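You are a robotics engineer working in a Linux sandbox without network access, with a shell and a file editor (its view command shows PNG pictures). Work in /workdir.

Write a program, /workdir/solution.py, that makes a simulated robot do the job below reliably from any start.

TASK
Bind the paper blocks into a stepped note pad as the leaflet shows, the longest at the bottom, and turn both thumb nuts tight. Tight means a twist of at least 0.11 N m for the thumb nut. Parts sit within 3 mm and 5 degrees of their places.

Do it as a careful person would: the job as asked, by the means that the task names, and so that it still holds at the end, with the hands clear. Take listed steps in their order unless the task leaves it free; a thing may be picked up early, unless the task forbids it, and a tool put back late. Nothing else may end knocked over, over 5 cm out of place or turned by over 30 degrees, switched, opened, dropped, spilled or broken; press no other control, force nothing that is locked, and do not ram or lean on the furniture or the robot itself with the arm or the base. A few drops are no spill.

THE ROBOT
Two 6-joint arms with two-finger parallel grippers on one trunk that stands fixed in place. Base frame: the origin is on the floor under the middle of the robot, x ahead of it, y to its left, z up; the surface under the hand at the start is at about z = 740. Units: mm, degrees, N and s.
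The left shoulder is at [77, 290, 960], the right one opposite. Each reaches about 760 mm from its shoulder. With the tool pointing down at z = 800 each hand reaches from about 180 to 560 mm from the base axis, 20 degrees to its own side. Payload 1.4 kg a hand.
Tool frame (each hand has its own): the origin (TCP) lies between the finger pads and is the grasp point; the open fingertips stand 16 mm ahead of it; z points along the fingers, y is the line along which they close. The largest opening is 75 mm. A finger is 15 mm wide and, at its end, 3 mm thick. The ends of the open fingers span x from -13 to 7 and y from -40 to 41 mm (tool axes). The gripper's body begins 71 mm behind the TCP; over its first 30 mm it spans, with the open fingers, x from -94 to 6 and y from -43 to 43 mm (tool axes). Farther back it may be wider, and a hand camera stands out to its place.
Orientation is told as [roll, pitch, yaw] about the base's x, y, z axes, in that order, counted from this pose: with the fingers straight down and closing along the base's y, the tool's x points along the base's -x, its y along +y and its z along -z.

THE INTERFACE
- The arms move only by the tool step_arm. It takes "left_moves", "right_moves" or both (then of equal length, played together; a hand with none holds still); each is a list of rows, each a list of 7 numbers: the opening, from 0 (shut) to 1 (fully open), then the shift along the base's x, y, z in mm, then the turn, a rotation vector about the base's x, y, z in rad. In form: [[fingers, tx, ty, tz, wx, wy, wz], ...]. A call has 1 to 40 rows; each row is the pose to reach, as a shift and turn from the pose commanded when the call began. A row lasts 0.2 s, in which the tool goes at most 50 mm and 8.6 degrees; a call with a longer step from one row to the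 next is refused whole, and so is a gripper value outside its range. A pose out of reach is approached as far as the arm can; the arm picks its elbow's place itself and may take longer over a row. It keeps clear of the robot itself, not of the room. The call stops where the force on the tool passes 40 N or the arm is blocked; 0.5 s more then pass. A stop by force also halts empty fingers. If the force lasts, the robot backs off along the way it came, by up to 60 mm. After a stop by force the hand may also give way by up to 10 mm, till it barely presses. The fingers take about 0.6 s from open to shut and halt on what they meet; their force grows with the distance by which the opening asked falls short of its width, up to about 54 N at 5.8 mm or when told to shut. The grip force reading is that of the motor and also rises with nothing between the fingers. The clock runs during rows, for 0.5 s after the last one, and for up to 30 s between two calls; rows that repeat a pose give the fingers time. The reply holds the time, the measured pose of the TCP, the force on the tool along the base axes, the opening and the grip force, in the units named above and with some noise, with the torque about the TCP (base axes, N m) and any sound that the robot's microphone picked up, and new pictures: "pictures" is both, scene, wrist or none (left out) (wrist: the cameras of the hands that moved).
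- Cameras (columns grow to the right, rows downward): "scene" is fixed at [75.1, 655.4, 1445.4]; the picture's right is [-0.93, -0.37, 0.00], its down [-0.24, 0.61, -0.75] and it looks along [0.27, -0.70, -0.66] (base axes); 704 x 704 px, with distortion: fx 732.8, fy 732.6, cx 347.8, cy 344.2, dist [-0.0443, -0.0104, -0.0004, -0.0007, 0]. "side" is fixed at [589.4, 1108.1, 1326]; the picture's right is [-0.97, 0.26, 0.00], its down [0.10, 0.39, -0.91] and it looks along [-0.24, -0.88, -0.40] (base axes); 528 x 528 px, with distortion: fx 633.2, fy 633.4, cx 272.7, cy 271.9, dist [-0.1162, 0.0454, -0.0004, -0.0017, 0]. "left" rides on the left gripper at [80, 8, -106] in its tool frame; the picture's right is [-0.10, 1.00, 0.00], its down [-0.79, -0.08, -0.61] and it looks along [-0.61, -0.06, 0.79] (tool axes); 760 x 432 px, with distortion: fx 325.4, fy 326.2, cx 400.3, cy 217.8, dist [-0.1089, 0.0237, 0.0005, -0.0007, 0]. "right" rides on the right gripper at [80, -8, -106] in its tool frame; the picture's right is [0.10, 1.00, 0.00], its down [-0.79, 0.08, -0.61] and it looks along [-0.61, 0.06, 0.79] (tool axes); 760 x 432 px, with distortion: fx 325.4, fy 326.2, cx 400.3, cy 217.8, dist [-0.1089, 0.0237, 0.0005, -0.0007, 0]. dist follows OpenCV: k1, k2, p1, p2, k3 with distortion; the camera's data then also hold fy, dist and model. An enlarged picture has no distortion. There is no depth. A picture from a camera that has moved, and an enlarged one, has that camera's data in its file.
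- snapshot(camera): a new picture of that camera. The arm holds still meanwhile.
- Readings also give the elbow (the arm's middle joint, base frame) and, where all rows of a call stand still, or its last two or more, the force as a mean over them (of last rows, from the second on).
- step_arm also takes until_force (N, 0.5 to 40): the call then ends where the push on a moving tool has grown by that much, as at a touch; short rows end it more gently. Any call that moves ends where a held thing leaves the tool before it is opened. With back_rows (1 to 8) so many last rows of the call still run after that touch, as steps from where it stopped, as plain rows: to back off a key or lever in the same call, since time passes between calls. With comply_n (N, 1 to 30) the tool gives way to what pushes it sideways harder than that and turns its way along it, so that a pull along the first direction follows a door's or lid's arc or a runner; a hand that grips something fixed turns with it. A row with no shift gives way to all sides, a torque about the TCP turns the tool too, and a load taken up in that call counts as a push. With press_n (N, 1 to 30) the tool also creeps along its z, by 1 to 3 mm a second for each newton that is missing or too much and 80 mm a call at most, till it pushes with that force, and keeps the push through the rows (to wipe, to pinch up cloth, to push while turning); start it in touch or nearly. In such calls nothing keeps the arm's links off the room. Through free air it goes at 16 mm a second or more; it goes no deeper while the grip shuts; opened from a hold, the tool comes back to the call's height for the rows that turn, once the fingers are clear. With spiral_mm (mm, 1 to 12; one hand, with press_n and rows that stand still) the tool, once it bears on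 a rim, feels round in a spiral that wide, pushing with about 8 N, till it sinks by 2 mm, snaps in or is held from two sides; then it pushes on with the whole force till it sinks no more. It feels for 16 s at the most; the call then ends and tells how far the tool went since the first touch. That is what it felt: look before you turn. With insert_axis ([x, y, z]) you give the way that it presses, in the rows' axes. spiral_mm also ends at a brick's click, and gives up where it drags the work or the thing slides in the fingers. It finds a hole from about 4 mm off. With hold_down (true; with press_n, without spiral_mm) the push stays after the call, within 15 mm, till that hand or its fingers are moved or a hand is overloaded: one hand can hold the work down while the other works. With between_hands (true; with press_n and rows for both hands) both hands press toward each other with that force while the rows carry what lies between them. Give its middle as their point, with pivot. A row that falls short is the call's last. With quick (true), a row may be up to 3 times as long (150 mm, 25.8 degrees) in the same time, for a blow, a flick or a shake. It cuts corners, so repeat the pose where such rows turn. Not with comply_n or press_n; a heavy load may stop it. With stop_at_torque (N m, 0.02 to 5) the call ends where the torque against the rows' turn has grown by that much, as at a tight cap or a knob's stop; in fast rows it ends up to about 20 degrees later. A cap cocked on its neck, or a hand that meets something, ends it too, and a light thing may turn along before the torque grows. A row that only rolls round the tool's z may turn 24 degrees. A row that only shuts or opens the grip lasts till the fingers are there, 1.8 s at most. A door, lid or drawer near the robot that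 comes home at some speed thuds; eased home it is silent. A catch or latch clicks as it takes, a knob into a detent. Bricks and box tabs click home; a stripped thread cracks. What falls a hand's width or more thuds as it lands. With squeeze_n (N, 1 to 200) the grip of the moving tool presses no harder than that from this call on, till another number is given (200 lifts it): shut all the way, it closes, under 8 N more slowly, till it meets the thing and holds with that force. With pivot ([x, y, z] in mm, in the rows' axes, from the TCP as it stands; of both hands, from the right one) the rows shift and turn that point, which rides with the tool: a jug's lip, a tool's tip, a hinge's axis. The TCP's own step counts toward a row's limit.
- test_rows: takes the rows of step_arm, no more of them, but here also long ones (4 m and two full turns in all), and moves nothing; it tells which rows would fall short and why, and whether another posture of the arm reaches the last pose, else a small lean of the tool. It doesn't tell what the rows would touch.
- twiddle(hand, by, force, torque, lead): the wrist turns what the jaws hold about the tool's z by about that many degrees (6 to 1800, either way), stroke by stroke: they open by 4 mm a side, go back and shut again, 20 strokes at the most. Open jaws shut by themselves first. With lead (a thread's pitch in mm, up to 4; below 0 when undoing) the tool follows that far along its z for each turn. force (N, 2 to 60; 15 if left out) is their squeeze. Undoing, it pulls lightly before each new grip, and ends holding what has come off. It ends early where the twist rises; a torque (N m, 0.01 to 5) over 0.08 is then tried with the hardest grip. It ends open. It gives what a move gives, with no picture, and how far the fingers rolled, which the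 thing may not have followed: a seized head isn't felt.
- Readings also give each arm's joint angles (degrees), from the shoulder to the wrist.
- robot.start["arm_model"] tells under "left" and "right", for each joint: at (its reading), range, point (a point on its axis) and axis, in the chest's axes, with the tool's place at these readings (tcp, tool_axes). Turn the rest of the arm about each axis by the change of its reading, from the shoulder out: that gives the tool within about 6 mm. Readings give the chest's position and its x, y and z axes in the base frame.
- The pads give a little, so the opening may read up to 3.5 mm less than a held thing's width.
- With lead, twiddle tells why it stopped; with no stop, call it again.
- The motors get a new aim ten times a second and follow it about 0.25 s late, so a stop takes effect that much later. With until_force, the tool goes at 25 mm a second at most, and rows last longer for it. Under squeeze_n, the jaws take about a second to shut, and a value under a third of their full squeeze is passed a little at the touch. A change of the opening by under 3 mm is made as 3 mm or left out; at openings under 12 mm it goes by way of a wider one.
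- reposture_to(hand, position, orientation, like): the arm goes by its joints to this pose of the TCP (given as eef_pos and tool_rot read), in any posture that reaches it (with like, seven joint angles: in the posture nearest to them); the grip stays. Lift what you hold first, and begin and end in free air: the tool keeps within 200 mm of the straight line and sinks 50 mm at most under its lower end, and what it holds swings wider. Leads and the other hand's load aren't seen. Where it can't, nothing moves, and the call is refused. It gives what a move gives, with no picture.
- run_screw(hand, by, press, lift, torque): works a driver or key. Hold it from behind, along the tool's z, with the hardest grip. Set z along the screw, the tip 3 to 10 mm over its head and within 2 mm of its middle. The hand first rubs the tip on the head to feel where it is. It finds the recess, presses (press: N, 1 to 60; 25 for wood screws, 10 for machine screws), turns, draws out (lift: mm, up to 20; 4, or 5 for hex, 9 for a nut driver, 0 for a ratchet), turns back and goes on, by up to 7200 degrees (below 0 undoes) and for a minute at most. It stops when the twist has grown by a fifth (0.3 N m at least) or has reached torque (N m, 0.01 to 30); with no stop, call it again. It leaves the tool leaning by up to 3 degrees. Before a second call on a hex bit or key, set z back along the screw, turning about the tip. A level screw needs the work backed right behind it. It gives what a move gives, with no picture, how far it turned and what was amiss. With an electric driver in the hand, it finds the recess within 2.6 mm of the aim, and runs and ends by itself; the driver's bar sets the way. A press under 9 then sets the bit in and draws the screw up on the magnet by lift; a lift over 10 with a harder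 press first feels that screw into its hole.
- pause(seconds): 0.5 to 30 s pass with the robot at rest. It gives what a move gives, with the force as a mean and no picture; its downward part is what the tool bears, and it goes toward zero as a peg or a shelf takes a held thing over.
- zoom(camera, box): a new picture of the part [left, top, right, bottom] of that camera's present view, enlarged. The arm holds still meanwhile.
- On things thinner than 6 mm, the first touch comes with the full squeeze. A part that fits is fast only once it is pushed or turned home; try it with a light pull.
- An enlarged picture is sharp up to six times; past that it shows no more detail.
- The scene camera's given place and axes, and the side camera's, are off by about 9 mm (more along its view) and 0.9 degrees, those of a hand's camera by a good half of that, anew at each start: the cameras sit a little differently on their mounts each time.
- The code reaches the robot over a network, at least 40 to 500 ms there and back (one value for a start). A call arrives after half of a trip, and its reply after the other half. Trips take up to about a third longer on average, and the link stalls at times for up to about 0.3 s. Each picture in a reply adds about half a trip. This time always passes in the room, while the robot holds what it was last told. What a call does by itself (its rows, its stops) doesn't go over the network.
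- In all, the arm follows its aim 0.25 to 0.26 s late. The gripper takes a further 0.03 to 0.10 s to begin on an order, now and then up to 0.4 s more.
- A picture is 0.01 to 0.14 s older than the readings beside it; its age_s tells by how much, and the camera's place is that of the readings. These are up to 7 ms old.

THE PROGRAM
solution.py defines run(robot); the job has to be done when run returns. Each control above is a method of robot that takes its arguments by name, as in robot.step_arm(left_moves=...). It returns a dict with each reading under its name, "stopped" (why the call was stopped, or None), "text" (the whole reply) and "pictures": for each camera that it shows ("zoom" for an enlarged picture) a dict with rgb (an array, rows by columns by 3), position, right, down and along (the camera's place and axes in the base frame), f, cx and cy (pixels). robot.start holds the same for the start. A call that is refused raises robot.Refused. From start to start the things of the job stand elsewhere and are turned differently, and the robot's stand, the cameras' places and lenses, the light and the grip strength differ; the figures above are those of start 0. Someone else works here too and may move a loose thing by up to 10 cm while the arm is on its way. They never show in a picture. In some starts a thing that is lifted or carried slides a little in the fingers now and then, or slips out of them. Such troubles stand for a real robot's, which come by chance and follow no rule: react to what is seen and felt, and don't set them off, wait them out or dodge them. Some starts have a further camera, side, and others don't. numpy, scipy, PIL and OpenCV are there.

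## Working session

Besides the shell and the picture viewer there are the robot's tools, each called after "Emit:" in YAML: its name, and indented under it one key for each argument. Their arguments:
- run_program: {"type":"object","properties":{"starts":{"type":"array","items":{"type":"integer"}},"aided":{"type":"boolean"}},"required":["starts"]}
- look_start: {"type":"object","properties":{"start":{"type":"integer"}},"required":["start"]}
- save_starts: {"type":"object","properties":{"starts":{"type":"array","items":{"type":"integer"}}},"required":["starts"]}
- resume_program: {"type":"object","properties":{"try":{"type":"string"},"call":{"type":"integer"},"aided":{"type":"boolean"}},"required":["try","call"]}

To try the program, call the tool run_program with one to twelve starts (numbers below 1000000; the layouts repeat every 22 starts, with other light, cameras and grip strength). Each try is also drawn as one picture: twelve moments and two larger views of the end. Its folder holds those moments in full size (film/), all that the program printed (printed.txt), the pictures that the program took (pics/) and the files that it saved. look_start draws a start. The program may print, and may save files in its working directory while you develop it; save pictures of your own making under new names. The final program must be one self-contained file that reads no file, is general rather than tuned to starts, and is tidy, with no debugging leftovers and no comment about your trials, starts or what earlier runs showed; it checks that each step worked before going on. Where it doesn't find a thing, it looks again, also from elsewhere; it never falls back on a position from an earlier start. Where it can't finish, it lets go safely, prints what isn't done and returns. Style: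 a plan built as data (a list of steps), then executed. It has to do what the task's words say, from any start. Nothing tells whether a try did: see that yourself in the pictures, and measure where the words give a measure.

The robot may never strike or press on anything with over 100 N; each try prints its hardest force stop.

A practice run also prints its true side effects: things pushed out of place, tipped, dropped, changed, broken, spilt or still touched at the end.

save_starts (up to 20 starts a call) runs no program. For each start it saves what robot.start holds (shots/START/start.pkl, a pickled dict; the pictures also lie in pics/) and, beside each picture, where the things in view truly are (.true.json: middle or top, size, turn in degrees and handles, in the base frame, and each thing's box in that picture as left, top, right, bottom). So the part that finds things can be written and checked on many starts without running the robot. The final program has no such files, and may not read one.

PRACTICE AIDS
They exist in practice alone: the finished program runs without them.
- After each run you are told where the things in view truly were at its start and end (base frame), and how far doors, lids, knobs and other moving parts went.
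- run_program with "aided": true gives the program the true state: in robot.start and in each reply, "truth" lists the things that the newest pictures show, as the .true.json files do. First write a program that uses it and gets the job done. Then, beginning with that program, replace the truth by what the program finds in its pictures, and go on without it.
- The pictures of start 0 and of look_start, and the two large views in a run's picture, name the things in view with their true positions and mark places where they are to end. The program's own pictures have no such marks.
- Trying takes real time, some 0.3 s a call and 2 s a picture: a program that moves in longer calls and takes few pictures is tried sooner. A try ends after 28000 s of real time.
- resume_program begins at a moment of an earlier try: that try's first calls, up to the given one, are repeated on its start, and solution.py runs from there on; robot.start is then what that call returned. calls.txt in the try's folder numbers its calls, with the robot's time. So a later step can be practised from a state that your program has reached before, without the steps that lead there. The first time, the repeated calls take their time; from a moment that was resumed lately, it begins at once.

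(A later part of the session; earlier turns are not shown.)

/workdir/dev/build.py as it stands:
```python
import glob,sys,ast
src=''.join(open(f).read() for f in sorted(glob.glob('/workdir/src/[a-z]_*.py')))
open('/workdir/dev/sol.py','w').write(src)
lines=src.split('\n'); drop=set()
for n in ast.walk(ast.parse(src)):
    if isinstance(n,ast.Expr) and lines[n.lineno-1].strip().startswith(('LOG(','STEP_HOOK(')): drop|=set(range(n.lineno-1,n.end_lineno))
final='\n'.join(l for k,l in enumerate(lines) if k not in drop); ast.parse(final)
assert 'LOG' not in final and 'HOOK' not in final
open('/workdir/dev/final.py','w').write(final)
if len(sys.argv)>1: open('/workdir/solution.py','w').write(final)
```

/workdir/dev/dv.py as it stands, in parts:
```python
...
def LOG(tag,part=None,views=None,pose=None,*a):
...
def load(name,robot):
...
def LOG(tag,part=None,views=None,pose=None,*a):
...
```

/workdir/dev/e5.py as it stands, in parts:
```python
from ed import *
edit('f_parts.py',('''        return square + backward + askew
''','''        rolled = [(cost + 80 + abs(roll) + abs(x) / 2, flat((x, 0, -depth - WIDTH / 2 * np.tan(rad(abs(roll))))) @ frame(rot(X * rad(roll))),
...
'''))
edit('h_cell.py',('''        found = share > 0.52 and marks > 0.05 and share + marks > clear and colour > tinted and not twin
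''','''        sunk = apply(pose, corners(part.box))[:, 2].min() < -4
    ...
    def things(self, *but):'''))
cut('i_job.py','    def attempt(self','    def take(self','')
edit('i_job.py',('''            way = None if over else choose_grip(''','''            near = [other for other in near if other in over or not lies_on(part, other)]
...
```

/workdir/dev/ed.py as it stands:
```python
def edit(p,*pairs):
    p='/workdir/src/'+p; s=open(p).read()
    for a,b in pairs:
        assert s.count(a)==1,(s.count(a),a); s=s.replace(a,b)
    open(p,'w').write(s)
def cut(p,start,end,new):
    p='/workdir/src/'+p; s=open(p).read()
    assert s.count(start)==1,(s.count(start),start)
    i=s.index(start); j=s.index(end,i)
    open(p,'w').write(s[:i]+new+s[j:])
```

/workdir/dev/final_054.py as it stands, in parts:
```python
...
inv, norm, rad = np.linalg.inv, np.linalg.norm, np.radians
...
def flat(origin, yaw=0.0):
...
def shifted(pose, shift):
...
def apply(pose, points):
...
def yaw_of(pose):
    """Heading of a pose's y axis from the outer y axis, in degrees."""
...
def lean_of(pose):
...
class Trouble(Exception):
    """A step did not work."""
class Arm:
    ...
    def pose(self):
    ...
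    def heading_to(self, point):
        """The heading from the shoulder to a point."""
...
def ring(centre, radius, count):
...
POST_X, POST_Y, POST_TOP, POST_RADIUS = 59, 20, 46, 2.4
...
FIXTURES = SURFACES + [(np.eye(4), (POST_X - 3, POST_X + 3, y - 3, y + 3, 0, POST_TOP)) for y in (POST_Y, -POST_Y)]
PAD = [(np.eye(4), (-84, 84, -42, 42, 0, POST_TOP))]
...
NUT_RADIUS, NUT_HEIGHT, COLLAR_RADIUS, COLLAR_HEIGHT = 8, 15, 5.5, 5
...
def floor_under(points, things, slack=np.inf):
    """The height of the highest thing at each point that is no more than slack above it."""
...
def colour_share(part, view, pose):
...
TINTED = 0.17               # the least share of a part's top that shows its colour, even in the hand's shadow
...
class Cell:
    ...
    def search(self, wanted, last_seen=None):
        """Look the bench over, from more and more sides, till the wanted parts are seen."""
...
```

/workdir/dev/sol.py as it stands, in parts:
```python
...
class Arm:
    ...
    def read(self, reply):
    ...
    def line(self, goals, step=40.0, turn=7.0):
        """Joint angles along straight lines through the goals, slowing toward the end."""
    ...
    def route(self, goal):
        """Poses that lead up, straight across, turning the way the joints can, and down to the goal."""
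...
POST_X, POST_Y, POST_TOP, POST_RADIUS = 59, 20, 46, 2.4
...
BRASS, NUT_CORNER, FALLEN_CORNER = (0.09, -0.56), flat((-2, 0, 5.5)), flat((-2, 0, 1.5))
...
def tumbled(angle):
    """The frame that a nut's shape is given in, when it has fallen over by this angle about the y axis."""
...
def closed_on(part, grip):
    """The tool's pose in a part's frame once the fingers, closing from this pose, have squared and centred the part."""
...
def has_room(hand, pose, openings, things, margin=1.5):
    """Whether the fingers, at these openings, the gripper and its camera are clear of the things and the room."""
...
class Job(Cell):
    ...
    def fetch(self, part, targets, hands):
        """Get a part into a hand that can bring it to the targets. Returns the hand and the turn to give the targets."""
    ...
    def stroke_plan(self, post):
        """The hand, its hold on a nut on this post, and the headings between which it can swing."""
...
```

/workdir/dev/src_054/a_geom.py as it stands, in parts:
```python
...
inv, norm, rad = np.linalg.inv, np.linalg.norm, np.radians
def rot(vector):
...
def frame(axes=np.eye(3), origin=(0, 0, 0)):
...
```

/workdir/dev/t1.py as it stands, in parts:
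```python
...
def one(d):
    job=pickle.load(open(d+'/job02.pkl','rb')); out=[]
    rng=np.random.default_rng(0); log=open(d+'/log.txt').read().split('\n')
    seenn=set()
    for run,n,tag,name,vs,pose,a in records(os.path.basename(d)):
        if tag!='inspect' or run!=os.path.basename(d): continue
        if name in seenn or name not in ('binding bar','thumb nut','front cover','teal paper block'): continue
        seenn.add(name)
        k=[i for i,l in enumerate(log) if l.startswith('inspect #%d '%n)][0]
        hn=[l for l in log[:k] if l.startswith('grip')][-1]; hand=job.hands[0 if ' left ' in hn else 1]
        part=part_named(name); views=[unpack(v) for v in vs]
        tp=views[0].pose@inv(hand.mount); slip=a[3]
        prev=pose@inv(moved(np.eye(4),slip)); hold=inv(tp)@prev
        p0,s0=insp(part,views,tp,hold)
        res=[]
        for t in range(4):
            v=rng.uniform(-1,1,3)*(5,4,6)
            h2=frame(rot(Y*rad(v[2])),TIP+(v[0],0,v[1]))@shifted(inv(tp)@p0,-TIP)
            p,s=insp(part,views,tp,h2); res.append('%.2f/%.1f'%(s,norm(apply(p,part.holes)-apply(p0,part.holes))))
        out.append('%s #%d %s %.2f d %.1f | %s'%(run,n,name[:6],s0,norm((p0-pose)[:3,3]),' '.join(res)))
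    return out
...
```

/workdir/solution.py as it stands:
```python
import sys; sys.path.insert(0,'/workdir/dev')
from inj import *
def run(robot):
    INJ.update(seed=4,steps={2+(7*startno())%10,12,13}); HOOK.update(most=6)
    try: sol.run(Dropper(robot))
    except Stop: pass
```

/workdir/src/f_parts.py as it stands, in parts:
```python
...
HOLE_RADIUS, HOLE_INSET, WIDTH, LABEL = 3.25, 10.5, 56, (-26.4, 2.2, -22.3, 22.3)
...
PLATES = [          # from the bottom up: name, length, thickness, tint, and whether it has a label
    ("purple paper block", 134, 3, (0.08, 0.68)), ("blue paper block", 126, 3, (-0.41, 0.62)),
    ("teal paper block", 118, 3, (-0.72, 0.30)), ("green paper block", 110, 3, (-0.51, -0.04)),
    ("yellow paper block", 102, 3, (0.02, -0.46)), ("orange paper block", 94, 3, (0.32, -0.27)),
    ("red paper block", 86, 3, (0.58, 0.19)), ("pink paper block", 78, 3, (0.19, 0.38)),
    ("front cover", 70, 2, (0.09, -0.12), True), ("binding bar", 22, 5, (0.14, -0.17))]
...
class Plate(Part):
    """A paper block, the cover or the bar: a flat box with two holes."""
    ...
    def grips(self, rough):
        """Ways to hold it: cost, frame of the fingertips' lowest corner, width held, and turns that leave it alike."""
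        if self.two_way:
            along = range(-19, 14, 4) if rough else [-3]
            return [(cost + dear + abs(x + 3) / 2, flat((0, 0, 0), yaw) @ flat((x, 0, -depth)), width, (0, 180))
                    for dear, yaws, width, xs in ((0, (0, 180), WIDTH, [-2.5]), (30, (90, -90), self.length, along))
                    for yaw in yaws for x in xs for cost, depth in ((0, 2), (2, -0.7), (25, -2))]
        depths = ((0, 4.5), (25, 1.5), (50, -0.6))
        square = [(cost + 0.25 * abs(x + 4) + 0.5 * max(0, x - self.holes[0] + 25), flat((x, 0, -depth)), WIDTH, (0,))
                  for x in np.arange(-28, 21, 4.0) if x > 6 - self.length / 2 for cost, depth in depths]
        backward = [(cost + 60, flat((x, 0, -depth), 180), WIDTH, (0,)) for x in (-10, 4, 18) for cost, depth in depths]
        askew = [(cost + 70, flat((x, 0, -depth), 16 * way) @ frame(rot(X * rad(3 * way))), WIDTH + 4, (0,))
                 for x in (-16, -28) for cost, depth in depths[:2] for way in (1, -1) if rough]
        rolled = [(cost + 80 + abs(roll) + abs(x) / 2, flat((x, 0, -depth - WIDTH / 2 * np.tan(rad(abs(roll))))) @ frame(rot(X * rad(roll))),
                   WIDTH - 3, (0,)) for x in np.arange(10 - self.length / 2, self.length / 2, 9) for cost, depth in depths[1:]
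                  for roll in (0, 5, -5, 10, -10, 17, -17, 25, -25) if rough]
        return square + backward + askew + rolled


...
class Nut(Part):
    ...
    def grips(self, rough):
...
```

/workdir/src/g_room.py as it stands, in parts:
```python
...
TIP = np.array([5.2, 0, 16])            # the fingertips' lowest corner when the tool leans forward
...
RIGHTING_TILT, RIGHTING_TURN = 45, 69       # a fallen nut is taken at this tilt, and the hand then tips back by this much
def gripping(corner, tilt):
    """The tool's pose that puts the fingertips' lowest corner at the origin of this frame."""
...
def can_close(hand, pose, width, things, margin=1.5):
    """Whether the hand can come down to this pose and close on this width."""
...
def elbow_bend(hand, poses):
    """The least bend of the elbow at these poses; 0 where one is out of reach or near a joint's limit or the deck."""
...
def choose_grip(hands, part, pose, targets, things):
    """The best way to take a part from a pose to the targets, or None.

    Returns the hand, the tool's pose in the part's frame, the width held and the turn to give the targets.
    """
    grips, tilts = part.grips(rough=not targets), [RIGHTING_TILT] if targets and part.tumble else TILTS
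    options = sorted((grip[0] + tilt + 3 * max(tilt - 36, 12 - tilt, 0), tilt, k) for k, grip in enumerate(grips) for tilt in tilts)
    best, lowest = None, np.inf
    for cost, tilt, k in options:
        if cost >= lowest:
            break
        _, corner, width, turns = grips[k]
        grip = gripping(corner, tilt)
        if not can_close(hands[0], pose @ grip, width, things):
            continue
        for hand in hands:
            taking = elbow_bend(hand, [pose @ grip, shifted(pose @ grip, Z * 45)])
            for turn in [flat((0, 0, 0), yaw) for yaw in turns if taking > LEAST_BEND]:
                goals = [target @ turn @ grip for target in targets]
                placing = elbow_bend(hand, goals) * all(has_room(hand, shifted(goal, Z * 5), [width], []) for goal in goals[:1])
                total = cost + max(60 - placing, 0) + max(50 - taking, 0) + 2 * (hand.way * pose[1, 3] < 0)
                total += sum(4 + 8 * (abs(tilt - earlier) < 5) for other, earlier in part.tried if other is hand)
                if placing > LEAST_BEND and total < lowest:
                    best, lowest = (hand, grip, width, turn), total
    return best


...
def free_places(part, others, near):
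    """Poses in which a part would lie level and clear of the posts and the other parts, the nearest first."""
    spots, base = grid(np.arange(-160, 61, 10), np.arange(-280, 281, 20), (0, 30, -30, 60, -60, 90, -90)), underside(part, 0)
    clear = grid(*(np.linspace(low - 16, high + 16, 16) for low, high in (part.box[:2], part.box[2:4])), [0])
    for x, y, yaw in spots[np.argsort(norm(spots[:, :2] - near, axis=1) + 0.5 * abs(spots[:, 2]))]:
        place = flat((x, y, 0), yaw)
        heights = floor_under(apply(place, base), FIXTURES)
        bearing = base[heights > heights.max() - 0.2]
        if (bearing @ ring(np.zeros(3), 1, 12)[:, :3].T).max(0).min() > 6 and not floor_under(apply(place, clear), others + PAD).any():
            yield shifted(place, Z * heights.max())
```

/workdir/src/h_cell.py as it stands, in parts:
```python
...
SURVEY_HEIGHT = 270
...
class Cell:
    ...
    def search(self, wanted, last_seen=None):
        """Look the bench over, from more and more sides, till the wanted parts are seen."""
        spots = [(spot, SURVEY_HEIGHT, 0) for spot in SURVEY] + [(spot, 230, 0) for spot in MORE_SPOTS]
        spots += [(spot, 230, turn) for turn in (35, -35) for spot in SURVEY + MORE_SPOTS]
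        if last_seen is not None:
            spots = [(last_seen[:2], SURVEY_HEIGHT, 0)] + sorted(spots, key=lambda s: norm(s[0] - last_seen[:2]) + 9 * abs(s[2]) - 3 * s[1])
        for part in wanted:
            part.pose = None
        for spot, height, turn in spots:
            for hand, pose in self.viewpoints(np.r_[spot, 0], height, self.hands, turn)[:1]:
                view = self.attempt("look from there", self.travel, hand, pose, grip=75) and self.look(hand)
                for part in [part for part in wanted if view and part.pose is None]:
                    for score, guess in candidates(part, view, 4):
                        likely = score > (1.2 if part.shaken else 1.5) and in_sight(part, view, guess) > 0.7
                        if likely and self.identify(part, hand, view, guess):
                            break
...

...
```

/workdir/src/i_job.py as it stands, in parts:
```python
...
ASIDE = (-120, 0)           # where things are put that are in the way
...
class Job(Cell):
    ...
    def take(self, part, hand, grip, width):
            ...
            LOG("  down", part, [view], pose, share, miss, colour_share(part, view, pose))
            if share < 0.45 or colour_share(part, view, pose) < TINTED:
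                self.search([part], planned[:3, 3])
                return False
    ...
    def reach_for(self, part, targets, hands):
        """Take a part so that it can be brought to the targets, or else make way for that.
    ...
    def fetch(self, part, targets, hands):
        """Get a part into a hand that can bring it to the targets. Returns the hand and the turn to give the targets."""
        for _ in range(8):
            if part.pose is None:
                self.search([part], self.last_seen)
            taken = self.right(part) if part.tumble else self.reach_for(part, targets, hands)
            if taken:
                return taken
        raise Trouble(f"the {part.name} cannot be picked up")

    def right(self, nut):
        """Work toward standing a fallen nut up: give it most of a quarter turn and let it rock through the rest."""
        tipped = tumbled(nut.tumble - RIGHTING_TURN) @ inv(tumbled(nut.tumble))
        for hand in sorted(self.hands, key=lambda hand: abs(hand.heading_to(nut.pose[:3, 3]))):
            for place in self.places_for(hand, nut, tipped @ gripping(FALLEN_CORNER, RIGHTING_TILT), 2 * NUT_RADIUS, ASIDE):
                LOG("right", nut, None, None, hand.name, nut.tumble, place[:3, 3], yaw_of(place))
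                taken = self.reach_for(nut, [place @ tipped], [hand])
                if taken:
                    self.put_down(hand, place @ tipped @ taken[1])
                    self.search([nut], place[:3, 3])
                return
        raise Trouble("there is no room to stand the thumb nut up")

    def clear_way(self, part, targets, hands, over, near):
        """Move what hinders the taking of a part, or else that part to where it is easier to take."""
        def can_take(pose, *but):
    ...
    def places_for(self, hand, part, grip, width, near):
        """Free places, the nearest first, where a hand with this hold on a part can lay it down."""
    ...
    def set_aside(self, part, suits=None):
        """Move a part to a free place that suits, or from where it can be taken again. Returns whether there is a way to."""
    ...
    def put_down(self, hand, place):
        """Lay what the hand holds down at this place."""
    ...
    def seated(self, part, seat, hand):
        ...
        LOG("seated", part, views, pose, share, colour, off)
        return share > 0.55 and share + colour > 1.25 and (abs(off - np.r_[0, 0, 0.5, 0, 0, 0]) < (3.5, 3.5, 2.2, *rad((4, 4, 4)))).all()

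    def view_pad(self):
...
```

```bash
cd /workdir; echo "## 216"; sed -n '/== 13/,$p' runs/061_start216/log.txt | grep -v -E "creep|sides|stroke|way up|^nut|False" | cut -c1-120 | sed -n 5,40p; echo "## 235"; sed -n '/== 12/,/== 13/p' runs/061_start235/log.txt | grep -v -E "creep|sides|stroke|way up|^nut|False|inspect|down|nogrip" | cut -c1-120 | head -44
```

```text
## 216
DROP   5 9
!!   could not screw the right thumb nut down: the thumb nut slipped out of the right hand
identify #165 thumb  True share 0.77 col 0.89 marks 0.41 [-12.3 -74.7   4.1] 102.70 0.05 90
right  thumb  right 90 [-130.     0.     0.8] -0.00
nogrip  thumb  1 0s
nogrip  thumb  1 0s
aside  thumb  right [ -20. -120.    4.] -60.00
identify #166 thumb  True share 0.74 col 0.74 marks 0.43 [-12.2 -75.2   4.1] 103.13 0.02 90
  down #167 thumb  0.75 [ 0.6  0.2 -0.4] 0.71
grip  thumb  right 15.00 12.00 [2.  0.  1.5]
inspect #168 thumb  0.62 0.77 slip [ 2.2  0.6  2.1  0.8 -0.2  1.6] at [ -19.3 -120.    25.7    0.6   -0.2  -58.6]
right  thumb  right 90 [-130.     0.     0.8] -0.00
identify #169 thumb  True share 0.68 col 0.35 marks 0.31 [ -17.9 -119.3    4.1] -58.71 0.01 90
  down #170 thumb  0.83 [1.5 0.1 0.5] 0.04
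identify #171 thumb  True share 0.69 col 0.94 marks 0.41 [ -17.9 -118.8    4. ] -59.92 0.01 90
right  thumb  right 90 [-130.     0.     0.8] -0.00
identify #172 thumb  True share 0.65 col 0.29 marks 0.31 [ -17.7 -119.7    4. ] -58.96 0.02 90
  down #173 thumb  0.84 [ 1.6 -1.6  0.2] 0.06
identify #174 thumb  True share 0.68 col 0.95 marks 0.42 [ -17.8 -118.8    4.1] -59.93 0.01 90
right  thumb  right 90 [-130.     0.     0.8] -0.00
identify #175 thumb  True share 0.71 col 0.30 marks 0.29 [ -17.8 -119.6    4. ] -59.15 0.01 90
  down #176 thumb  0.82 [ 0.3 -1.1 -0.1] 0.03
identify #177 thumb  True share 0.69 col 0.95 marks 0.41 [ -17.8 -118.8    4. ] -59.86 0.00 90
right  thumb  right 90 [-130.     0.     0.8] -0.00
identify #178 thumb  True share 0.69 col 0.32 marks 0.30 [ -17.8 -119.6    4.1] -59.63 0.01 90
  down #179 thumb  0.83 [ 1.6 -1.6  0.7] 0.13
identify #180 thumb  True share 0.71 col 0.94 marks 0.42 [ -17.9 -118.8    4.1] -59.77 0.00 90
right  thumb  right 90 [-130.     0.     0.8] -0.00
identify #181 thumb  True share 0.65 col 0.33 marks 0.30 [ -17.8 -119.4    4.2] -58.06 0.03 90
  down #182 thumb  0.81 [ 1.2 -0.3 -0.4] 0.04
identify #183 thumb  True share 0.70 col 0.97 marks 0.40 [ -17.9 -118.8    4. ] -59.58 0.00 90
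right  thumb  right 90 [-130.     0.     0.8] -0.00
identify #184 thumb  True share 0.68 col 0.37 marks 0.31 [ -17.6 -119.6    4. ] -58.29 0.03 90
  down #185 thumb  0.77 [ 1.6 -1.5 -0. ] 0.05
identify #186 thumb  True share 0.68 col 0.96 marks 0.40 [ -17.8 -118.8    4. ] -59.87 0.00 90
right  thumb  right 90 [-130.     0.     0.8] -0.00
## 235
identify #91 thumb  True share 0.69 col 0.96 marks 0.46 [-161.8  -60.4    0.8] -0.02 0.05 0
grip  thumb  left 14.90 24.00 [-1.   1.7  5.5]
DROP   4 9
identify #95 thumb  True share 0.69 col 0.88 marks 0.42 [-94.  -25.1   0.8] -152.95 0.05 90
right  thumb  right 90 [-130.   -20.     0.8] -0.00
aside  thumb  right [-50. 100.   4.] -30.00
identify #96 thumb  True share 0.69 col 0.95 marks 0.49 [-93.4 -27.3   1. ] -155.59 0.03 90
grip  thumb  right 15.00 12.00 [2.  0.  1.5]
right  thumb  left 90 [-150.   -20.     0.8] -0.00
identify #101 thumb  True share 0.59 col 0.96 marks 0.37 [-48.1 102.2   3.9] -30.01 0.01 90
right  thumb  left 90 [-150.   -20.     0.8] -0.00
identify #104 thumb  True share 0.60 col 0.96 marks 0.36 [-48.1 102.2   4. ] -29.90 0.00 90
right  thumb  left 90 [-150.   -20.     0.8] -0.00
identify #105 thumb  True share 0.53 col 0.26 marks 0.44 [-48.1 101.5   4.2] -29.50 0.05 90
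identify #108 thumb  True share 0.60 col 0.97 marks 0.37 [-48.1 102.2   4. ] -29.73 0.02 90
right  thumb  left 90 [-150.   -20.     0.8] -0.00
identify #109 thumb  True share 0.59 col 0.28 marks 0.43 [-47.8 101.2   4. ] -29.33 0.05 90
identify #112 thumb  True share 0.61 col 0.97 marks 0.36 [-48.1 102.2   4. ] -29.43 0.01 90
right  thumb  left 90 [-150.   -20.     0.8] -0.00
identify #115 thumb  True share 0.62 col 0.96 marks 0.38 [-48.1 102.2   4. ] -30.09 0.02 90
right  thumb  left 90 [-150.   -20.     0.8] -0.00
identify #118 thumb  True share 0.64 col 0.96 marks 0.37 [-48.2 102.1   3.9] -29.86 0.02 90
right  thumb  left 90 [-150.   -20.     0.8] -0.00
identify #119 thumb  True share 0.53 col 0.26 marks 0.43 [-48.2 101.5   4.2] -29.88 0.05 90
grip  thumb  left 15.00 45.00 [-2.   0.   1.5]
identify #122 thumb  True share 0.69 col 1.00 marks 0.74 [-144.9  -21.3    0.8] -0.00 0.02 0
identify #123 thumb  True share 0.75 col 0.92 marks 0.50 [-145.   -21.1    0.8] -0.01 0.05 0
grip  thumb  left 15.00 30.00 [-1.4  1.4  5.5]
```

```bash
cd /workdir; python3 - <<'E'
import sys; sys.path.insert(0,'dev')
from ed import *
edit('g_room.py',('''        if not can_close(hands[0], pose @ grip, width, things):
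            continue
        for hand in hands:
            taking = elbow_bend(hand, [pose @ grip, shifted(pose @ grip, Z * 45)])
''','''        for hand in hands:
            taking = can_close(hand, pose @ grip, width, things) and elbow_bend(hand, [pose @ grip, shifted(pose @ grip, Z * 45)])
'''),
('''        place = flat((x, y, 0), yaw)
        heights = floor_under(apply(place, base), FIXTURES)
        bearing = base[heights > heights.max() - 0.2]
        if (bearing @ ring(np.zeros(3), 1, 12)[:, :3].T).max(0).min() > 6 and not floor_under(apply(place, clear), others + PAD).any():
            yield shifted(place, Z * heights.max())
''','''        place = flat((x, y, 0), yaw)
        heights, around = floor_under(apply(place, base), FIXTURES), apply(place, clear)
        steady = (base[heights > heights.max() - 0.2] @ ring(np.zeros(3), 1, 12)[:, :3].T).max(0).min() > 6
        if steady and not floor_under(around, others + PAD).any() and floor_under(around, FIXTURES).max() < heights.max() + 5:
            yield shifted(place, Z * heights.max())
'''),('''"""Poses in which a part would lie level and clear of the posts and the other parts, the nearest first."""''','''"""Poses in which a part would lie level and with room around it, the nearest first."""'''))
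edit('i_job.py',('''            if share < 0.45 or colour_share(part, view, pose) < TINTED:
''','''            if share < 0.45 or not (part.tumble or colour_share(part, view, pose) > TINTED):
'''),
('''        for _ in range(8):
            if part.pose is None:
                self.search([part], self.last_seen)
            taken = self.right(part) if part.tumble else self.reach_for(part, targets, hands)
            if taken:
                return taken
''','''        for count in range(10):
            if part.pose is None:
                self.search([part], self.last_seen)
            if count == 6 and self.set_aside(part):         # it may be easier to take from another place
                continue
            taken = self.right(part) if part.tumble else self.reach_for(part, targets, hands)
            if taken:
                return taken
'''))
cut('i_job.py','''        tipped = tumbled(nut.tumble - RIGHTING_TURN)''','''    def clear_way(''','''        tipped = tumbled(nut.tumble - RIGHTING_TURN) @ inv(tumbled(nut.tumble))
        grip, things = tipped @ gripping(FALLEN_CORNER, RIGHTING_TILT), FIXTURES + self.things(nut)
        ways = [(hand, place) for hand in sorted(self.hands, key=lambda hand: abs(hand.heading_to(nut.pose[:3, 3])))
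                for place in islice(self.places_for(hand, nut, grip, 2 * NUT_RADIUS, ASIDE), 1)]
        if not ways:
            raise Trouble("there is no room to stand the thumb nut up")
        hand, place = min(ways, key=lambda way: not choose_grip([way[0]], nut, nut.pose, [way[1] @ tipped], things))
        LOG("right", nut, None, None, hand.name, nut.tumble, place[:3, 3], yaw_of(place))
        if self.reach_for(nut, [place @ tipped], [hand]):
            self.put_down(hand, place @ tipped)
            self.search([nut], place[:3, 3])

''')
E
python3 dev/build.py; cd dev; cat > w8.py <<'E'
from dv import *
import importlib.util
sol.LOG=lambda *a:None
sp=importlib.util.spec_from_file_location('old','/workdir/dev/final_054.py'); old=importlib.util.module_from_spec(sp); sp.loader.exec_module(old)
for run,idx in (('061_start217',2),('061_start217',11),('061_start216',2),('061_start216',8)):
    job=load('/workdir/runs/%s/job%02d.pkl'%(run,idx),None)
    for part in (job.plates[0],job.plates[7],job.plates[9],job.nuts[0]):
        print(run,idx,part.name,len(list(free_places(part,job.things(),ASIDE))),len(list(old.free_places(part,job.things(),ASIDE))) if not isinstance(part,Nut) else '')
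job=load('/workdir/runs/061_start217/job11.pkl',None)
part=job.plates[-1]; seat=flat(np.array([POST_X,0,job.level])-part.holes)
T=[seat, shifted(seat, Z * (POST_TOP + 12 - job.level))]
t=time.time(); r=choose_grip(job.hands,part,part.pose,T,FIXTURES+job.things(part)); print(r and (r[0].name,180-lean_of(r[1]),apply(r[1],TIP)),time.time()-t)
t=time.time(); r=choose_grip(job.hands,part,part.pose,[],FIXTURES+job.things(part)); print(r and (r[0].name,180-lean_of(r[1]),apply(r[1],TIP)),time.time()-t)
E
python3 w8.py
```

```text
061_start217 2 purple paper block 15 15
061_start217 2 pink paper block 57 61
061_start217 2 binding bar 112 145
061_start217 2 thumb nut 129 
061_start217 11 purple paper block 1164 1212
061_start217 11 pink paper block 1106 1193
061_start217 11 binding bar 469 878
061_start217 11 thumb nut 446 
061_start216 2 purple paper block 32 32
061_start216 2 pink paper block 76 80
061_start216 2 binding bar 113 147
061_start216 2 thumb nut 179 
061_start216 8 purple paper block 436 442
061_start216 8 pink paper block 458 485
061_start216 8 binding bar 240 543
061_start216 8 thumb nut 518 
('right', np.float64(45.0), array([-2.5,  0. ,  0.7])) 10.4021315574646
('right', np.float64(11.999999999999972), array([-2.5,  0. ,  0.7])) 0.05541348457336426
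```

```bash
cd /workdir/dev; cat > w9.py <<'E'
from dv import *
L=[]
sol.LOG=lambda *a:None
class Sim(Job):
    def take(s,part,hand,grip,width):
        part.tried += ((hand, 180 - lean_of(grip)),)
        part.pose=part.pose@flat((*rng.normal(0,.3,2),0),rng.normal(0,.2))
        ok=can_close(hand,part.pose@grip,width,FIXTURES+s.things(part),.7) and has_room(hand,part.pose@grip,[width],s.things(part))
        hand.line(hand.route(shifted(part.pose@grip,Z*40)))
        L.append('%s%.0f%s'%(hand.name[0],180-lean_of(grip),'' if ok else '!'))
        if not ok: return False
        hand.part,hand.hold,hand.width=part,inv(closed_on(part,grip)),width; part.pose=None; return True
    def put_down(s,hand,place):
        part=hand.part; hand.part=None; L.append('ASIDE'); part.pose=place
    def shove(s,part): L.append('SHOVE'); return False
    def search(s,*a): pass
for d in sys.argv[1:]:
    job=load(d+'/job02.pkl',None); job.__class__=Sim; st=int(d.split('start')[1]); rng=np.random.default_rng(st); L.clear(); t=time.time()
    try:
        for part in job.plates:
            seat=flat(np.array([POST_X,0,job.level])-part.holes)
            hand,turn=job.fetch(part,[seat,shifted(seat,Z*(POST_TOP+12-job.level))],job.hands); hand.part=None
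            part.pose,part.mounted=seat,True; job.level+=part.thickness; L.append('|')
        for nut,side in zip(job.nuts,(1,-1)):
            post=np.array([POST_X,side*POST_Y,job.level]); hand,g,ends=job.stroke_plan(post); first,last=np.mean(ends)+12,np.mean(ends)-25
            job.fetch(nut,[flat(post,first),flat(post,last),flat(post+Z*20,first)],[hand]); hand.part=None; nut.pose,nut.mounted=flat(post),True; L.append('s%.0f/%.0f|'%(180-lean_of(g),ends[0]-ends[1]))
        res='ok'
    except Trouble as e: res='FAIL '+str(e)
    print(st,'L%d'%(st%22),res,'%.0fs'%(time.time()-t),' '.join(L).replace(' |',''),flush=True)
E
(timeout 570 python3 w9.py ../runs/060* > /tmp/a.txt 2>&1 &  timeout 570 python3 w9.py ../runs/061* > /tmp/b.txt 2>&1; wait); cat /tmp/a.txt /tmp/b.txt
```

```text
202 L4 ok 70s l24 r36 r36 l27 r36 l12 ASIDE l27 l36 l30 l30 l36 l36 s39/94| l36 s39/80|
203 L5 ok 68s l24 r36 r36 l24 r36 l27 l33 l30 l30 l36 l36 s39/94| l36 s39/80|
204 L6 ok 73s l24 r36 r36 l24 r36 l27 l33 l30 l30 l36 l33 s39/94| l36 s39/80|
205 L7 ok 37s l15 r36 l33 l15 r36 l18 l24 l18 l18 l42 l24 s24/110| l27 s30/110|
206 L8 ok 35s l12 r33 r33 l18 r36 l18 l24 l21 l21 r36 l24 s27/110| l30 s33/110|
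207 L9 ok 45s l12 r36 r33 l18 r36 l21 l30 l21 l21 r12 ASIDE l30 l27 s33/110| l33 s39/110|
208 L10 ok 97s l27 r30 r33 l33 r33 l36 r36 l36 l36 r12 ASIDE l36 l36 s42/80| r36 s45/94|
209 L11 ok 36s l27 r18 r18 l33 r15 ASIDE r18 r21 r21 l36 r30 r30 r30 s36/110| r27 s27/110|
210 L12 ok 40s l24 r21 r12 ASIDE r24 l24 r24 l27 r27 l30 l30 l36 l33 s39/110| r30 s33/110|
211 L13 ok 27s l24 r12 r12 l27 r15 r15 r15 l33 r27 r24 r27 s30/110| r21 s24/110|
212 L14 ok 30s r18 r12 r12 l36 r12 r12 r15 l36 r15 r33 r24 s27/110| r21 s24/110|
213 L15 ok 10s l12 r12 r12 l21 r12 r12 r12 l21 l21 r18 l24 s24/110| r15 s24/110|
214 L16 ok 35s l15 r24 r24 l18 r12 ASIDE r27 l24 r27 l24 l24 l33 l27 s33/110| r33 s39/110|
215 L17 ok 42s r24 r15 r15 l36 r15 r18 r18 l36 r18 r27 r27 s33/110| r24 s24/110|
216 L18 ok 13s l12 r12 r15 l15 r15 l15 r18 l18 l18 l42 l21 s24/110| r21 s24/110|
217 L19 ok 93s l21 r36 l36 l24 r36 l24 l33 l27 l27 r12 ASIDE l33 l33 s39/110| l36 s39/94|
218 L20 ok 33s l21 r24 r24 l24 r24 l24 r27 l27 l27 r30 l30 s33/110| r30 s36/110|
219 L21 ok 36s l15 r24 r24 l21 r27 l24 r27 l24 l24 l33 l27 s33/110| r33 s39/110|
220 L0 ok 11s l12 r12 r12 l15 r15 l15 r18 l18 l15 r24 l21 s24/110| r21 s24/110|
221 L1 ok 43s l18 r24 r24 l24 r27 l27 r27 l27 l27 r36 l30 s39/110| r33 s39/110|
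222 L2 ok 41s l27 r18 r18 l33 r21 r21 r21 l36 r33 r30 r33 s39/110| r27 s30/110|
223 L3 ok 147s r12 r12 r12 r36 r12 r12 r0 r45 ASIDE r12 r12 r12 r12 s24/110| r12 s24/110|
234 L14 ok 32s r21 r12 r12 l36 r12 r12 r15 l36 r15 r33 r24 s27/110| r21 s24/110|
235 L15 ok 13s l15 r12 r12 l18 r12 r12 r12 l21 l21 r18 l24 s24/110| r15 s24/110|
```

```bash
cd /workdir; python3 dev/build.py final; wc solution.py; cat src/c_view.py; sed -n 60,120p src/d_jig.py; python3 -m pyflakes solution.py 2>&1 | head; awk '{ if (length($0)>140) c++ } END {print c" lines >140"}' solution.py; grep -n -i -E "open\(|debug|trial|start [0-9]|print\(" solution.py
```

```text
 1754 11958 91762 solution.py


# ---------------------------------------------------------------- pictures

WHITE = (-0.14, 0.24)       # tints are counted from that of the racks' wood
SHADE = (0.10, -0.13)       # what a shadow adds to a tint


def camera_pose(shot):
    return frame(rot(rotvec(np.array([shot["right"], shot["down"], shot["along"]]).T)), shot["position"])


class View:
    """A picture with its lens and its camera's pose in the job frame."""

    def __init__(self, shot, pose, cast=(0, 0)):
        self.rgb, self.pose, self.cast = shot["rgb"], pose, cast
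        self.focal = np.array([shot["f"], shot.get("fy", shot["f"])], float)
        self.centre = np.array([shot["cx"], shot["cy"]], float)
        self.dist = np.array(shot.get("dist", np.zeros(5)), float)
        self.image = cv2.GaussianBlur(self.rgb.astype(np.float32), (0, 0), 0.7)
        self.free = np.ones(self.rgb.shape[:2], np.uint8)       # zero where the hand is in the way
        self.free[:3] = self.free[-3:] = self.free[:, :3] = self.free[:, -3:] = 0
        self.fields = {}

    def project(self, points, pose=None):
        pose = self.pose if pose is None else pose
        local = (np.asarray(points, float) - pose[:3, 3]) @ pose[:3, :3]
        depth = np.maximum(local[..., 2], 1e-3)
        x, y = local[..., 0] / depth, local[..., 1] / depth
        k1, k2, p1, p2, k3 = self.dist
        r2 = np.minimum(x * x + y * y, 3.0)
        gain = 1 + r2 * (k1 + r2 * (k2 + r2 * k3))
        bent = np.stack([x * gain + 2 * p1 * x * y + p2 * (r2 + 2 * x * x),
                         y * gain + p1 * (r2 + 2 * y * y) + 2 * p2 * x * y], -1)
        return np.clip(bent * self.focal + self.centre, -2e4, 2e4)

    def sample(self, pixels, image=None, method=cv2.INTER_LINEAR):
        shape = pixels.shape[:-1]
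        grid = pixels.reshape(shape[0], -1, 2).astype(np.float32)
        values = cv2.remap(self.image if image is None else image, grid, None, method)
        return values.reshape(shape + values.shape[2:])

    def shows(self, pixels):
        return self.sample(pixels, self.free, cv2.INTER_NEAREST) > 0

    def directions(self, blur):
        """For each pixel, the direction across the edges near it (as a doubled angle) times their clearness."""
        if blur not in self.fields:
            logs = np.log(self.image + 20)
            dx, dy = (cv2.Sobel(logs, -1, k, 1 - k, scale=1 / 8) for k in (1, 0))
            field = np.dstack([(dx * dx - dy * dy).sum(2), (2 * dx * dy).sum(2)])
            field *= (self.free / ((dx * dx + dy * dy).sum(2) + 0.05 ** 2))[..., None]
            self.fields[blur] = cv2.GaussianBlur(field, (0, 0), blur)
        return self.fields[blur]

    def tints(self):
        """For each pixel, the logs of red and of blue over green, less the camera's colour cast."""
        logs = np.log(self.image + 6)
        return logs[..., ::2] - logs[..., 1:2] - np.float32(self.cast)

    def likeness(self, tint):
        """For each pixel, how like this tint it is (0 to 1), be it under a sheen or in shade, and whether it is free."""
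        if tint not in self.fields:
            away, sheen = self.tints() - np.float32(tint), 0.3 * np.subtract(WHITE, tint) + 1e-6
            miss = np.minimum(*(norm(away - np.clip(away @ way / (way @ way), 0, 1)[..., None] * way, axis=2)
                                for way in (sheen, np.array(SHADE))))
            like = np.exp(-0.5 * (miss / (0.06 + 0.06 * norm(tint))) ** 2)
            self.fields[tint] = np.dstack([like * self.free, self.free]).astype(np.float32)
        return self.fields[tint]

    def cover(self, points, grow=5):
        """Leave out what lies behind the hull of these points."""
        ahead = (points - self.pose[:3, 3]) @ self.pose[:3, 2] > 5
        if ahead.sum() > 2:
            hull = cv2.convexHull(self.project(points[ahead]).astype(np.int32))
            cv2.fillConvexPoly(self.free, hull, 0)
            cv2.polylines(self.free, [hull], True, 0, 2 * grow)


# An edge is a row of: point, direction, kind.
STEP, RIDGE, DARK_LEFT = 0, 1, 2


def segment(a, b, spacing, kind=STEP, trim=1.0):
    a, b = np.array(a, float), np.array(b, float)
    length = norm(b - a)
    count = max(1, round(length / spacing))
    places = trim + (length - 2 * trim) * (np.arange(count) + 0.5) / count
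    return np.c_[a + np.outer(places, b - a) / length, np.tile((b - a) / length, (count, 1)), np.full(count, kind)]


def ring(centre, radius, count):
    angle = (np.arange(count) + 0.5) * 2 * np.pi / count
    out = np.c_[np.cos(angle), np.sin(angle), np.zeros(count)]
    return np.c_[centre + radius * out, np.cross(Z, out), np.full(count, STEP)]


def corners(box):
    return np.array([(x, y, z) for z in box[4:6] for x, y in
                     ((box[0], box[2]), (box[1], box[2]), (box[1], box[3]), (box[0], box[3]))], float)


def box_edges(box, spacing):
    c = corners(box)
    return np.vstack([segment(c[level + k], c[level + (k + 1) % 4], spacing) for level in (0, 4) for k in range(4)])


def flanks(centre, radius, low, high, eye, spacing):
    """The two outlines of an upright cylinder as seen from the eye."""
    toward = np.r_[eye[:2] - centre[:2], 0]
    lean = min(radius / norm(toward), 0.9)
    toward /= norm(toward)
    places = [np.r_[centre[:2], 0] + radius * (lean * toward + way * np.sqrt(1 - lean ** 2) * np.cross(Z, toward))
              for way in (1, -1)]
    return np.vstack([segment(place + Z * low, place + Z * high, spacing, trim=0.3) for place in places])


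def hidden(points, eye, boxes):
    boxes = np.array(boxes, float).reshape(-1, 6)
    sight = eye - points
    sight = np.where(abs(sight) < 1e-6, 1e-6, sight)[:, None]
    a, b = (boxes[:, 0::2] + 0.15 - points[:, None]) / sight, (boxes[:, 1::2] - 0.15 - points[:, None]) / sight
    enter, leave = np.minimum(a, b).max(2), np.maximum(a, b).min(2)
    return ((enter < leave) & (leave > 0) & (enter < 1)).any(1)


def edge_peaks(view, edges, camera, reach):
    """Across each edge: where the picture changes most, and how clearly."""
    at = view.project(edges[:, :3], camera)
    along = view.project(edges[:, :3] + 0.1 * edges[:, 3:6], camera) - at
    along /= norm(along, axis=1)[:, None] + 1e-9
    across, steps = np.c_[-along[:, 1], along[:, 0]], np.arange(-reach - 2, reach + 2.01, 0.5)
    line = at[:, None] + steps[None, :, None] * across[:, None]
    colour = sum(view.sample(line + k * along[:, None], method=cv2.INTER_CUBIC) for k in (-1.5, 0, 1.5)) / 3
    grey = colour.mean(2)
    level = cv2.blur(grey, (17, 1))[:, 4:-4] + 20
    change = colour[:, 5:-3] - colour[:, 3:-5]
    before, here, after = grey[:, :-8], grey[:, 4:-4], grey[:, 8:]
    ridge = 0.9 * (2 * here - before - after) * (here > np.maximum(before, after))
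    kind = edges[:, 6:7]
    response = np.where(kind == STEP, norm(change, axis=2), np.where(kind == RIDGE, ridge, -1.7 * change.mean(2)))
    a, b, c = response[:, :-2], response[:, 1:-1], response[:, 2:]
    peak = (b > a) & (b >= c)
    places = steps[5:-5] + 0.25 * (a - c) / np.where(peak, a - 2 * b + c, -1) * peak
    contrast = b / level[:, 1:-1]
    return at, across, places, peak * (contrast > 0.03) * contrast ** 2 / (contrast ** 2 + 0.08 ** 2)


def fit_edges(sights, pose, prior, widths, expected=None):
    """Fit a body's pose to its edges in some views.

    sights: pairs of a view and the edges (in the body's frame) to look for in it; prior: covariance
    of the pose about the expected one, in the body's frame; widths: search widths in pixels, wide
    to narrow. Returns the pose, the information gained, and the share of edges that were found.
    """
    expected, trust = pose if expected is None else expected, inv(prior)
    probes = np.array([0.1, 0.1, 0.1, 0.001, 0.001, 0.001])
    for width in widths:
        found = []
        for view, edges in sights:
            camera = inv(pose) @ view.pose
            edges = edges[view.shows(view.project(edges[:, :3], camera))]
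            if len(edges):
                at, across, places, weights = edge_peaks(view, edges, camera, int(2.5 * width) + 2)
                slope = [((view.project(edges[:, :3], inv(twist(probe)) @ camera) - at) * across).sum(1)
                         for probe in np.diag(probes)]
                found.append((np.array(slope).T / probes, places, weights))
        if not found:
            return expected, np.zeros((6, 6)), 0.0
        slope, places, weights = map(np.vstack, zip(*found))
        away, change = offset(inv(expected) @ pose, np.eye(4)), np.zeros(6)
        for _ in range(6):
            pull = weights * np.exp(-0.5 * ((places - (slope @ change)[:, None]) / width) ** 2)
            mass = pull.sum(1)
            target, sure = (pull * places).sum(1) / (mass + 1e-9), mass / (mass + 0.15)
            scaled = slope.T * sure / (2 * width) ** 2
            change = np.linalg.solve(scaled @ slope + trust, scaled @ target - trust @ away)
        pose = pose @ twist(change)
    return pose, scaled @ slope, float(np.mean(sure * (abs(target - slope @ change) < width)))


def edge_scores(view, edges, poses, blur):
    """How well the edges lie along the picture's own edges, for a body at each of many poses."""
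    scores, field = [], view.directions(blur)
    for batch in batches(poses):
        at, ahead = (view.project(spread_out(batch, edges[:, :3] + step * edges[:, 3:6])) for step in (0, 0.1))
        dx, dy = np.moveaxis(ahead - at, -1, 0)
        seen = view.sample(at, field)
        scores.append(((seen[..., 0] * (dy * dy - dx * dx) - seen[..., 1] * 2 * dx * dy) / (dx * dx + dy * dy + 1e-12)).mean(1))
    return np.concatenate(scores)


def carried(pose):
    """Matrix that turns a small twist in this pose's own frame into one about the outer origin."""
    turn = pose[:3, :3]
    return np.block([[turn, np.cross(pose[:3, 3], turn.T).T], [np.zeros((3, 3)), turn]])


def spread_of(shift, turn):
    """Covariance of a pose from standard deviations in mm and degrees."""
    return np.diag(np.r_[np.broadcast_to(shift, 3), rad(np.broadcast_to(turn, 3))] ** 2)


# ---------------------------------------------------------------- the gripper as its own camera sees it

FINGER = np.array([(-47.9, 0.2, -45), (-27.0, 0.2, -15), (-20.0, 0.2, 0), (-5.7, 0.2, 16), (5.2, 0.2, 16),
                   (5.2, 3.0, 16), (4.8, 6.6, -2.9), (4.6, 8.2, -10.8), (3.9, 23.1, -45)])
FINGER_ROOT = np.array([(5, 0, -72), (5, 26, -55), (5, 12, -72), (-60, 0, -60)])
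PALM = (-94, 6, -45, 45, -72, -57)


def finger(points, opening, way):
    return (points + Y * opening / 2) * (1, way, 1)


def finger_edges(opening):
    outlines = [finger(FINGER, opening, way)[::way] for way in (1, -1)]
    return np.vstack([segment(a, b, 1.2, DARK_LEFT, 0.6) for line in outlines for a, b in zip(line, line[1:])])


def cover_hand(view, pose, opening):
    for way in (1, -1):
        for points in (FINGER[1:-1], np.r_[FINGER[[0, 1, -2, -1]], FINGER_ROOT, [(5, 0, -12)]]):
            view.cover(apply(pose, finger(points, opening, way)), 4)
    view.cover(apply(pose, corners(PALM)))

PATTERN, PATTERN_WOOD = jig_pattern()


def pattern_matcher(view, blur, stride=1):
    """A function that tells how well the pattern of wood and mat fits the view, for the jig at each of some poses."""
    colour = cv2.GaussianBlur(view.image, (0, 0), 1) + 8
    vivid = np.ptp(colour, axis=2) / colour.max(2)
    warm = np.maximum((colour[..., 0] - colour[..., 2]) / (colour[..., 0] + colour[..., 2]), vivid - 0.45)
    free = view.free.astype(np.float32)
    warm = cv2.GaussianBlur(warm.clip(-0.2, 0.25) * free, (0, 0), blur) / (cv2.GaussianBlur(free, (0, 0), blur) + 1e-3)
    layers, wood = np.dstack([warm, free]), PATTERN_WOOD[::stride]

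    def match(poses):
        points = spread_out(poses, PATTERN[::stride])
        value, seen = np.moveaxis(view.sample(view.project(points), layers), -1, 0)
        weight = seen / np.maximum(((points - view.pose[:3, 3]) ** 2).sum(2), 1)
        weight /= weight.sum(1, keepdims=True) + 1e-12
        a, b = (x - (weight * x).sum(1, keepdims=True) for x in (value, wood))
        ab, aa, bb = ((weight * x).sum(1) for x in (a * b, a * a, b * b))
        return ab / np.sqrt(aa * bb + 1e-9) * np.minimum(1, 2.5 * seen.mean(1))
    return lambda poses: np.concatenate([match(batch) for batch in batches(poses)])


def guess_jig(views, count=4):
    """The likeliest poses of the jig on the table, from views placed above the table's top."""
    poses = np.array([flat((x, y, 0), yaw) for x in range(340, 641, 20) for y in range(-420, 421, 20)
                      for yaw in range(-60, 61, 10)])
    matchers = [pattern_matcher(view, 5, 7) for view in views]
    scores, guesses = sum(np.maximum(match(poses), 0) ** 2 for match in matchers), []
    steps = np.array([flat((x, y, 0), yaw) for x in range(-15, 16, 5) for y in range(-15, 16, 5) for yaw in range(-8, 9, 2)])
    for _ in range(count):
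        best = poses[np.argmax(scores)]
        scores[norm(poses[:, :3, 3] - best[:3, 3], axis=1) < 70] = -1
        near = sum(np.maximum(match(best @ steps), 0) ** 2 for match in matchers)
        guesses.append((near.max(), best @ steps[np.argmax(near)]))
    LOG("jig", None, None, None, *[(round(g[0], 2), np.round(g[1][:2, 3]).tolist(), round(yaw_of(g[1]))) for g in guesses])
    return [pose for _, pose in sorted(guesses, key=lambda guess: -guess[0])]


def align_roughly(view):
    """The jig's pose that best fits its pattern in a view whose camera may be turned and shifted somewhat."""
    def nudged(pose, x):
        return view.pose @ twist(x) @ inv(view.pose) @ pose

    turns = rad(np.arange(-8, 8.1, 2))
    poses = [nudged(np.eye(4), np.r_[0, 0, 0, a, b, c]) for a in turns for b in turns for c in turns[1:-1]]
    best = poses[np.argmax(pattern_matcher(view, 5, 3)(poses))]
    scale = np.array([4, 4, 4, 0.012, 0.012, 0.012])
    for blur in (4, 2):
        match = pattern_matcher(view, blur)
        fit = minimize(lambda x: 2e-4 * x @ x - match([nudged(best, x * scale)])[0], np.zeros(6), method="Powell",
                       options=dict(xtol=0.05, ftol=1e-3))
        best = nudged(best, fit.x * scale)
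    return best
python3.13: No module named pyflakes
1 lines >140
1261:            print(f"could not {name}: {trouble}")
1754:    print("not done: " + "; ".join(undone) if undone else "done")
```

```bash
cd /workdir; head -5 src/a_geom.py; python3 - <<'E'
import ast,re,collections
s=open('solution.py').read(); t=ast.parse(s)
names=collections.Counter(re.findall(r'[A-Za-z_]\w*',s))
defs=[n.name for n in ast.walk(t) if isinstance(n,(ast.FunctionDef,ast.ClassDef))]
defs+=[x.id for n in ast.walk(t) if isinstance(n,ast.Assign) for tg in n.targets for x in ast.walk(tg) if isinstance(x,ast.Name)]
defs+=[x.attr for n in ast.walk(t) if isinstance(n,ast.Assign) for tg in n.targets for x in ast.walk(tg) if isinstance(x,ast.Attribute)]
print('once only:',sorted({d for d in defs if names[d]<2}))
for f in [n for n in ast.walk(t) if isinstance(n,ast.FunctionDef)]:
    st={x.id for x in ast.walk(f) if isinstance(x,ast.Name) and isinstance(x.ctx,ast.Store)}|{a.arg for a in f.args.args}
    ld={x.id for x in ast.walk(f) if isinstance(x,ast.Name) and isinstance(x.ctx,ast.Load)}
    u=st-ld-{'_','self'}
    if u: print(f.name,u)
for i,l in enumerate(s.split('\n'),1):
    if len(l)>136: print(i,len(l),l.strip()[:60])
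E
```

```text
from itertools import islice, product

import cv2
import numpy as np
from scipy import fft
once only: []
features {'eye'}
875 141 rolled = [(cost + 80 + abs(roll) + abs(x) / 2, flat((x, 0, -
1363 140 spots = [(last_seen[:2], SURVEY_HEIGHT, 0)] + sorted(spots, 
1588 137 return share > 0.55 and share + colour > 1.25 and (abs(off -
```

```bash
cd /workdir; python3 - <<'E'
import sys; sys.path.insert(0,'dev')
from ed import *
edit('a_geom.py',('''from itertools import islice, product
''','''"""Bind paper blocks into a stepped note pad and turn both thumb nuts tight.

Each hand finds the binding jig in its own pictures, and so learns where it truly is. The parts are found by
colour and outline, and are measured again before the grip, in the fingers and on the stack. The steps of
the job are listed in make_plan; execute does them in order and tries again where one did not work.
"""
from itertools import islice, product
'''))
edit('f_parts.py',('''        rolled = [(cost + 80 + abs(roll) + abs(x) / 2, flat((x, 0, -depth - WIDTH / 2 * np.tan(rad(abs(roll))))) @ frame(rot(X * rad(roll))),
                   WIDTH - 3, (0,)) for x in np.arange(10 - self.length / 2, self.length / 2, 9) for cost, depth in depths[1:]
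''','''        rolled = [(cost + 80 + abs(roll) + abs(x) / 2,
                   frame(rot(X * rad(roll)), (x, 0, -depth - WIDTH / 2 * np.tan(rad(abs(roll))))), WIDTH - 3, (0,))
                  for x in np.arange(10 - self.length / 2, self.length / 2, 9) for cost, depth in depths[1:]
'''))
edit('h_cell.py',('''            spots = [(last_seen[:2], SURVEY_HEIGHT, 0)] + sorted(spots, key=lambda s: norm(s[0] - last_seen[:2]) + 9 * abs(s[2]) - 3 * s[1])
''','''            spots.sort(key=lambda spot: norm(spot[0] - last_seen[:2]) - 3 * spot[1] + 9 * abs(spot[2]))
            spots.insert(0, (last_seen[:2], SURVEY_HEIGHT, 0))
'''))
edit('i_job.py',('''        return share > 0.55 and share + colour > 1.25 and (abs(off - np.r_[0, 0, 0.5, 0, 0, 0]) < (3.5, 3.5, 2.2, *rad((4, 4, 4)))).all()
''','''        in_place = (abs(off - np.r_[0, 0, 0.5, 0, 0, 0]) < (3.5, 3.5, 2.2, *rad((4, 4, 4)))).all()
        return in_place and share > 0.55 and share + colour > 1.25
'''))
E
python3 dev/build.py final; python3 -c "
import solution as s; print(len(s.Plate(*s.PLATES[0]).grips(True)))"; rm -rf __pycache__; cp solution.py dev/final_062.py; cp -r src dev/src_062; md5sum solution.py
```

```text
308
77cacc82c8eef3e0cf59ba1519c3da7f  solution.py
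```

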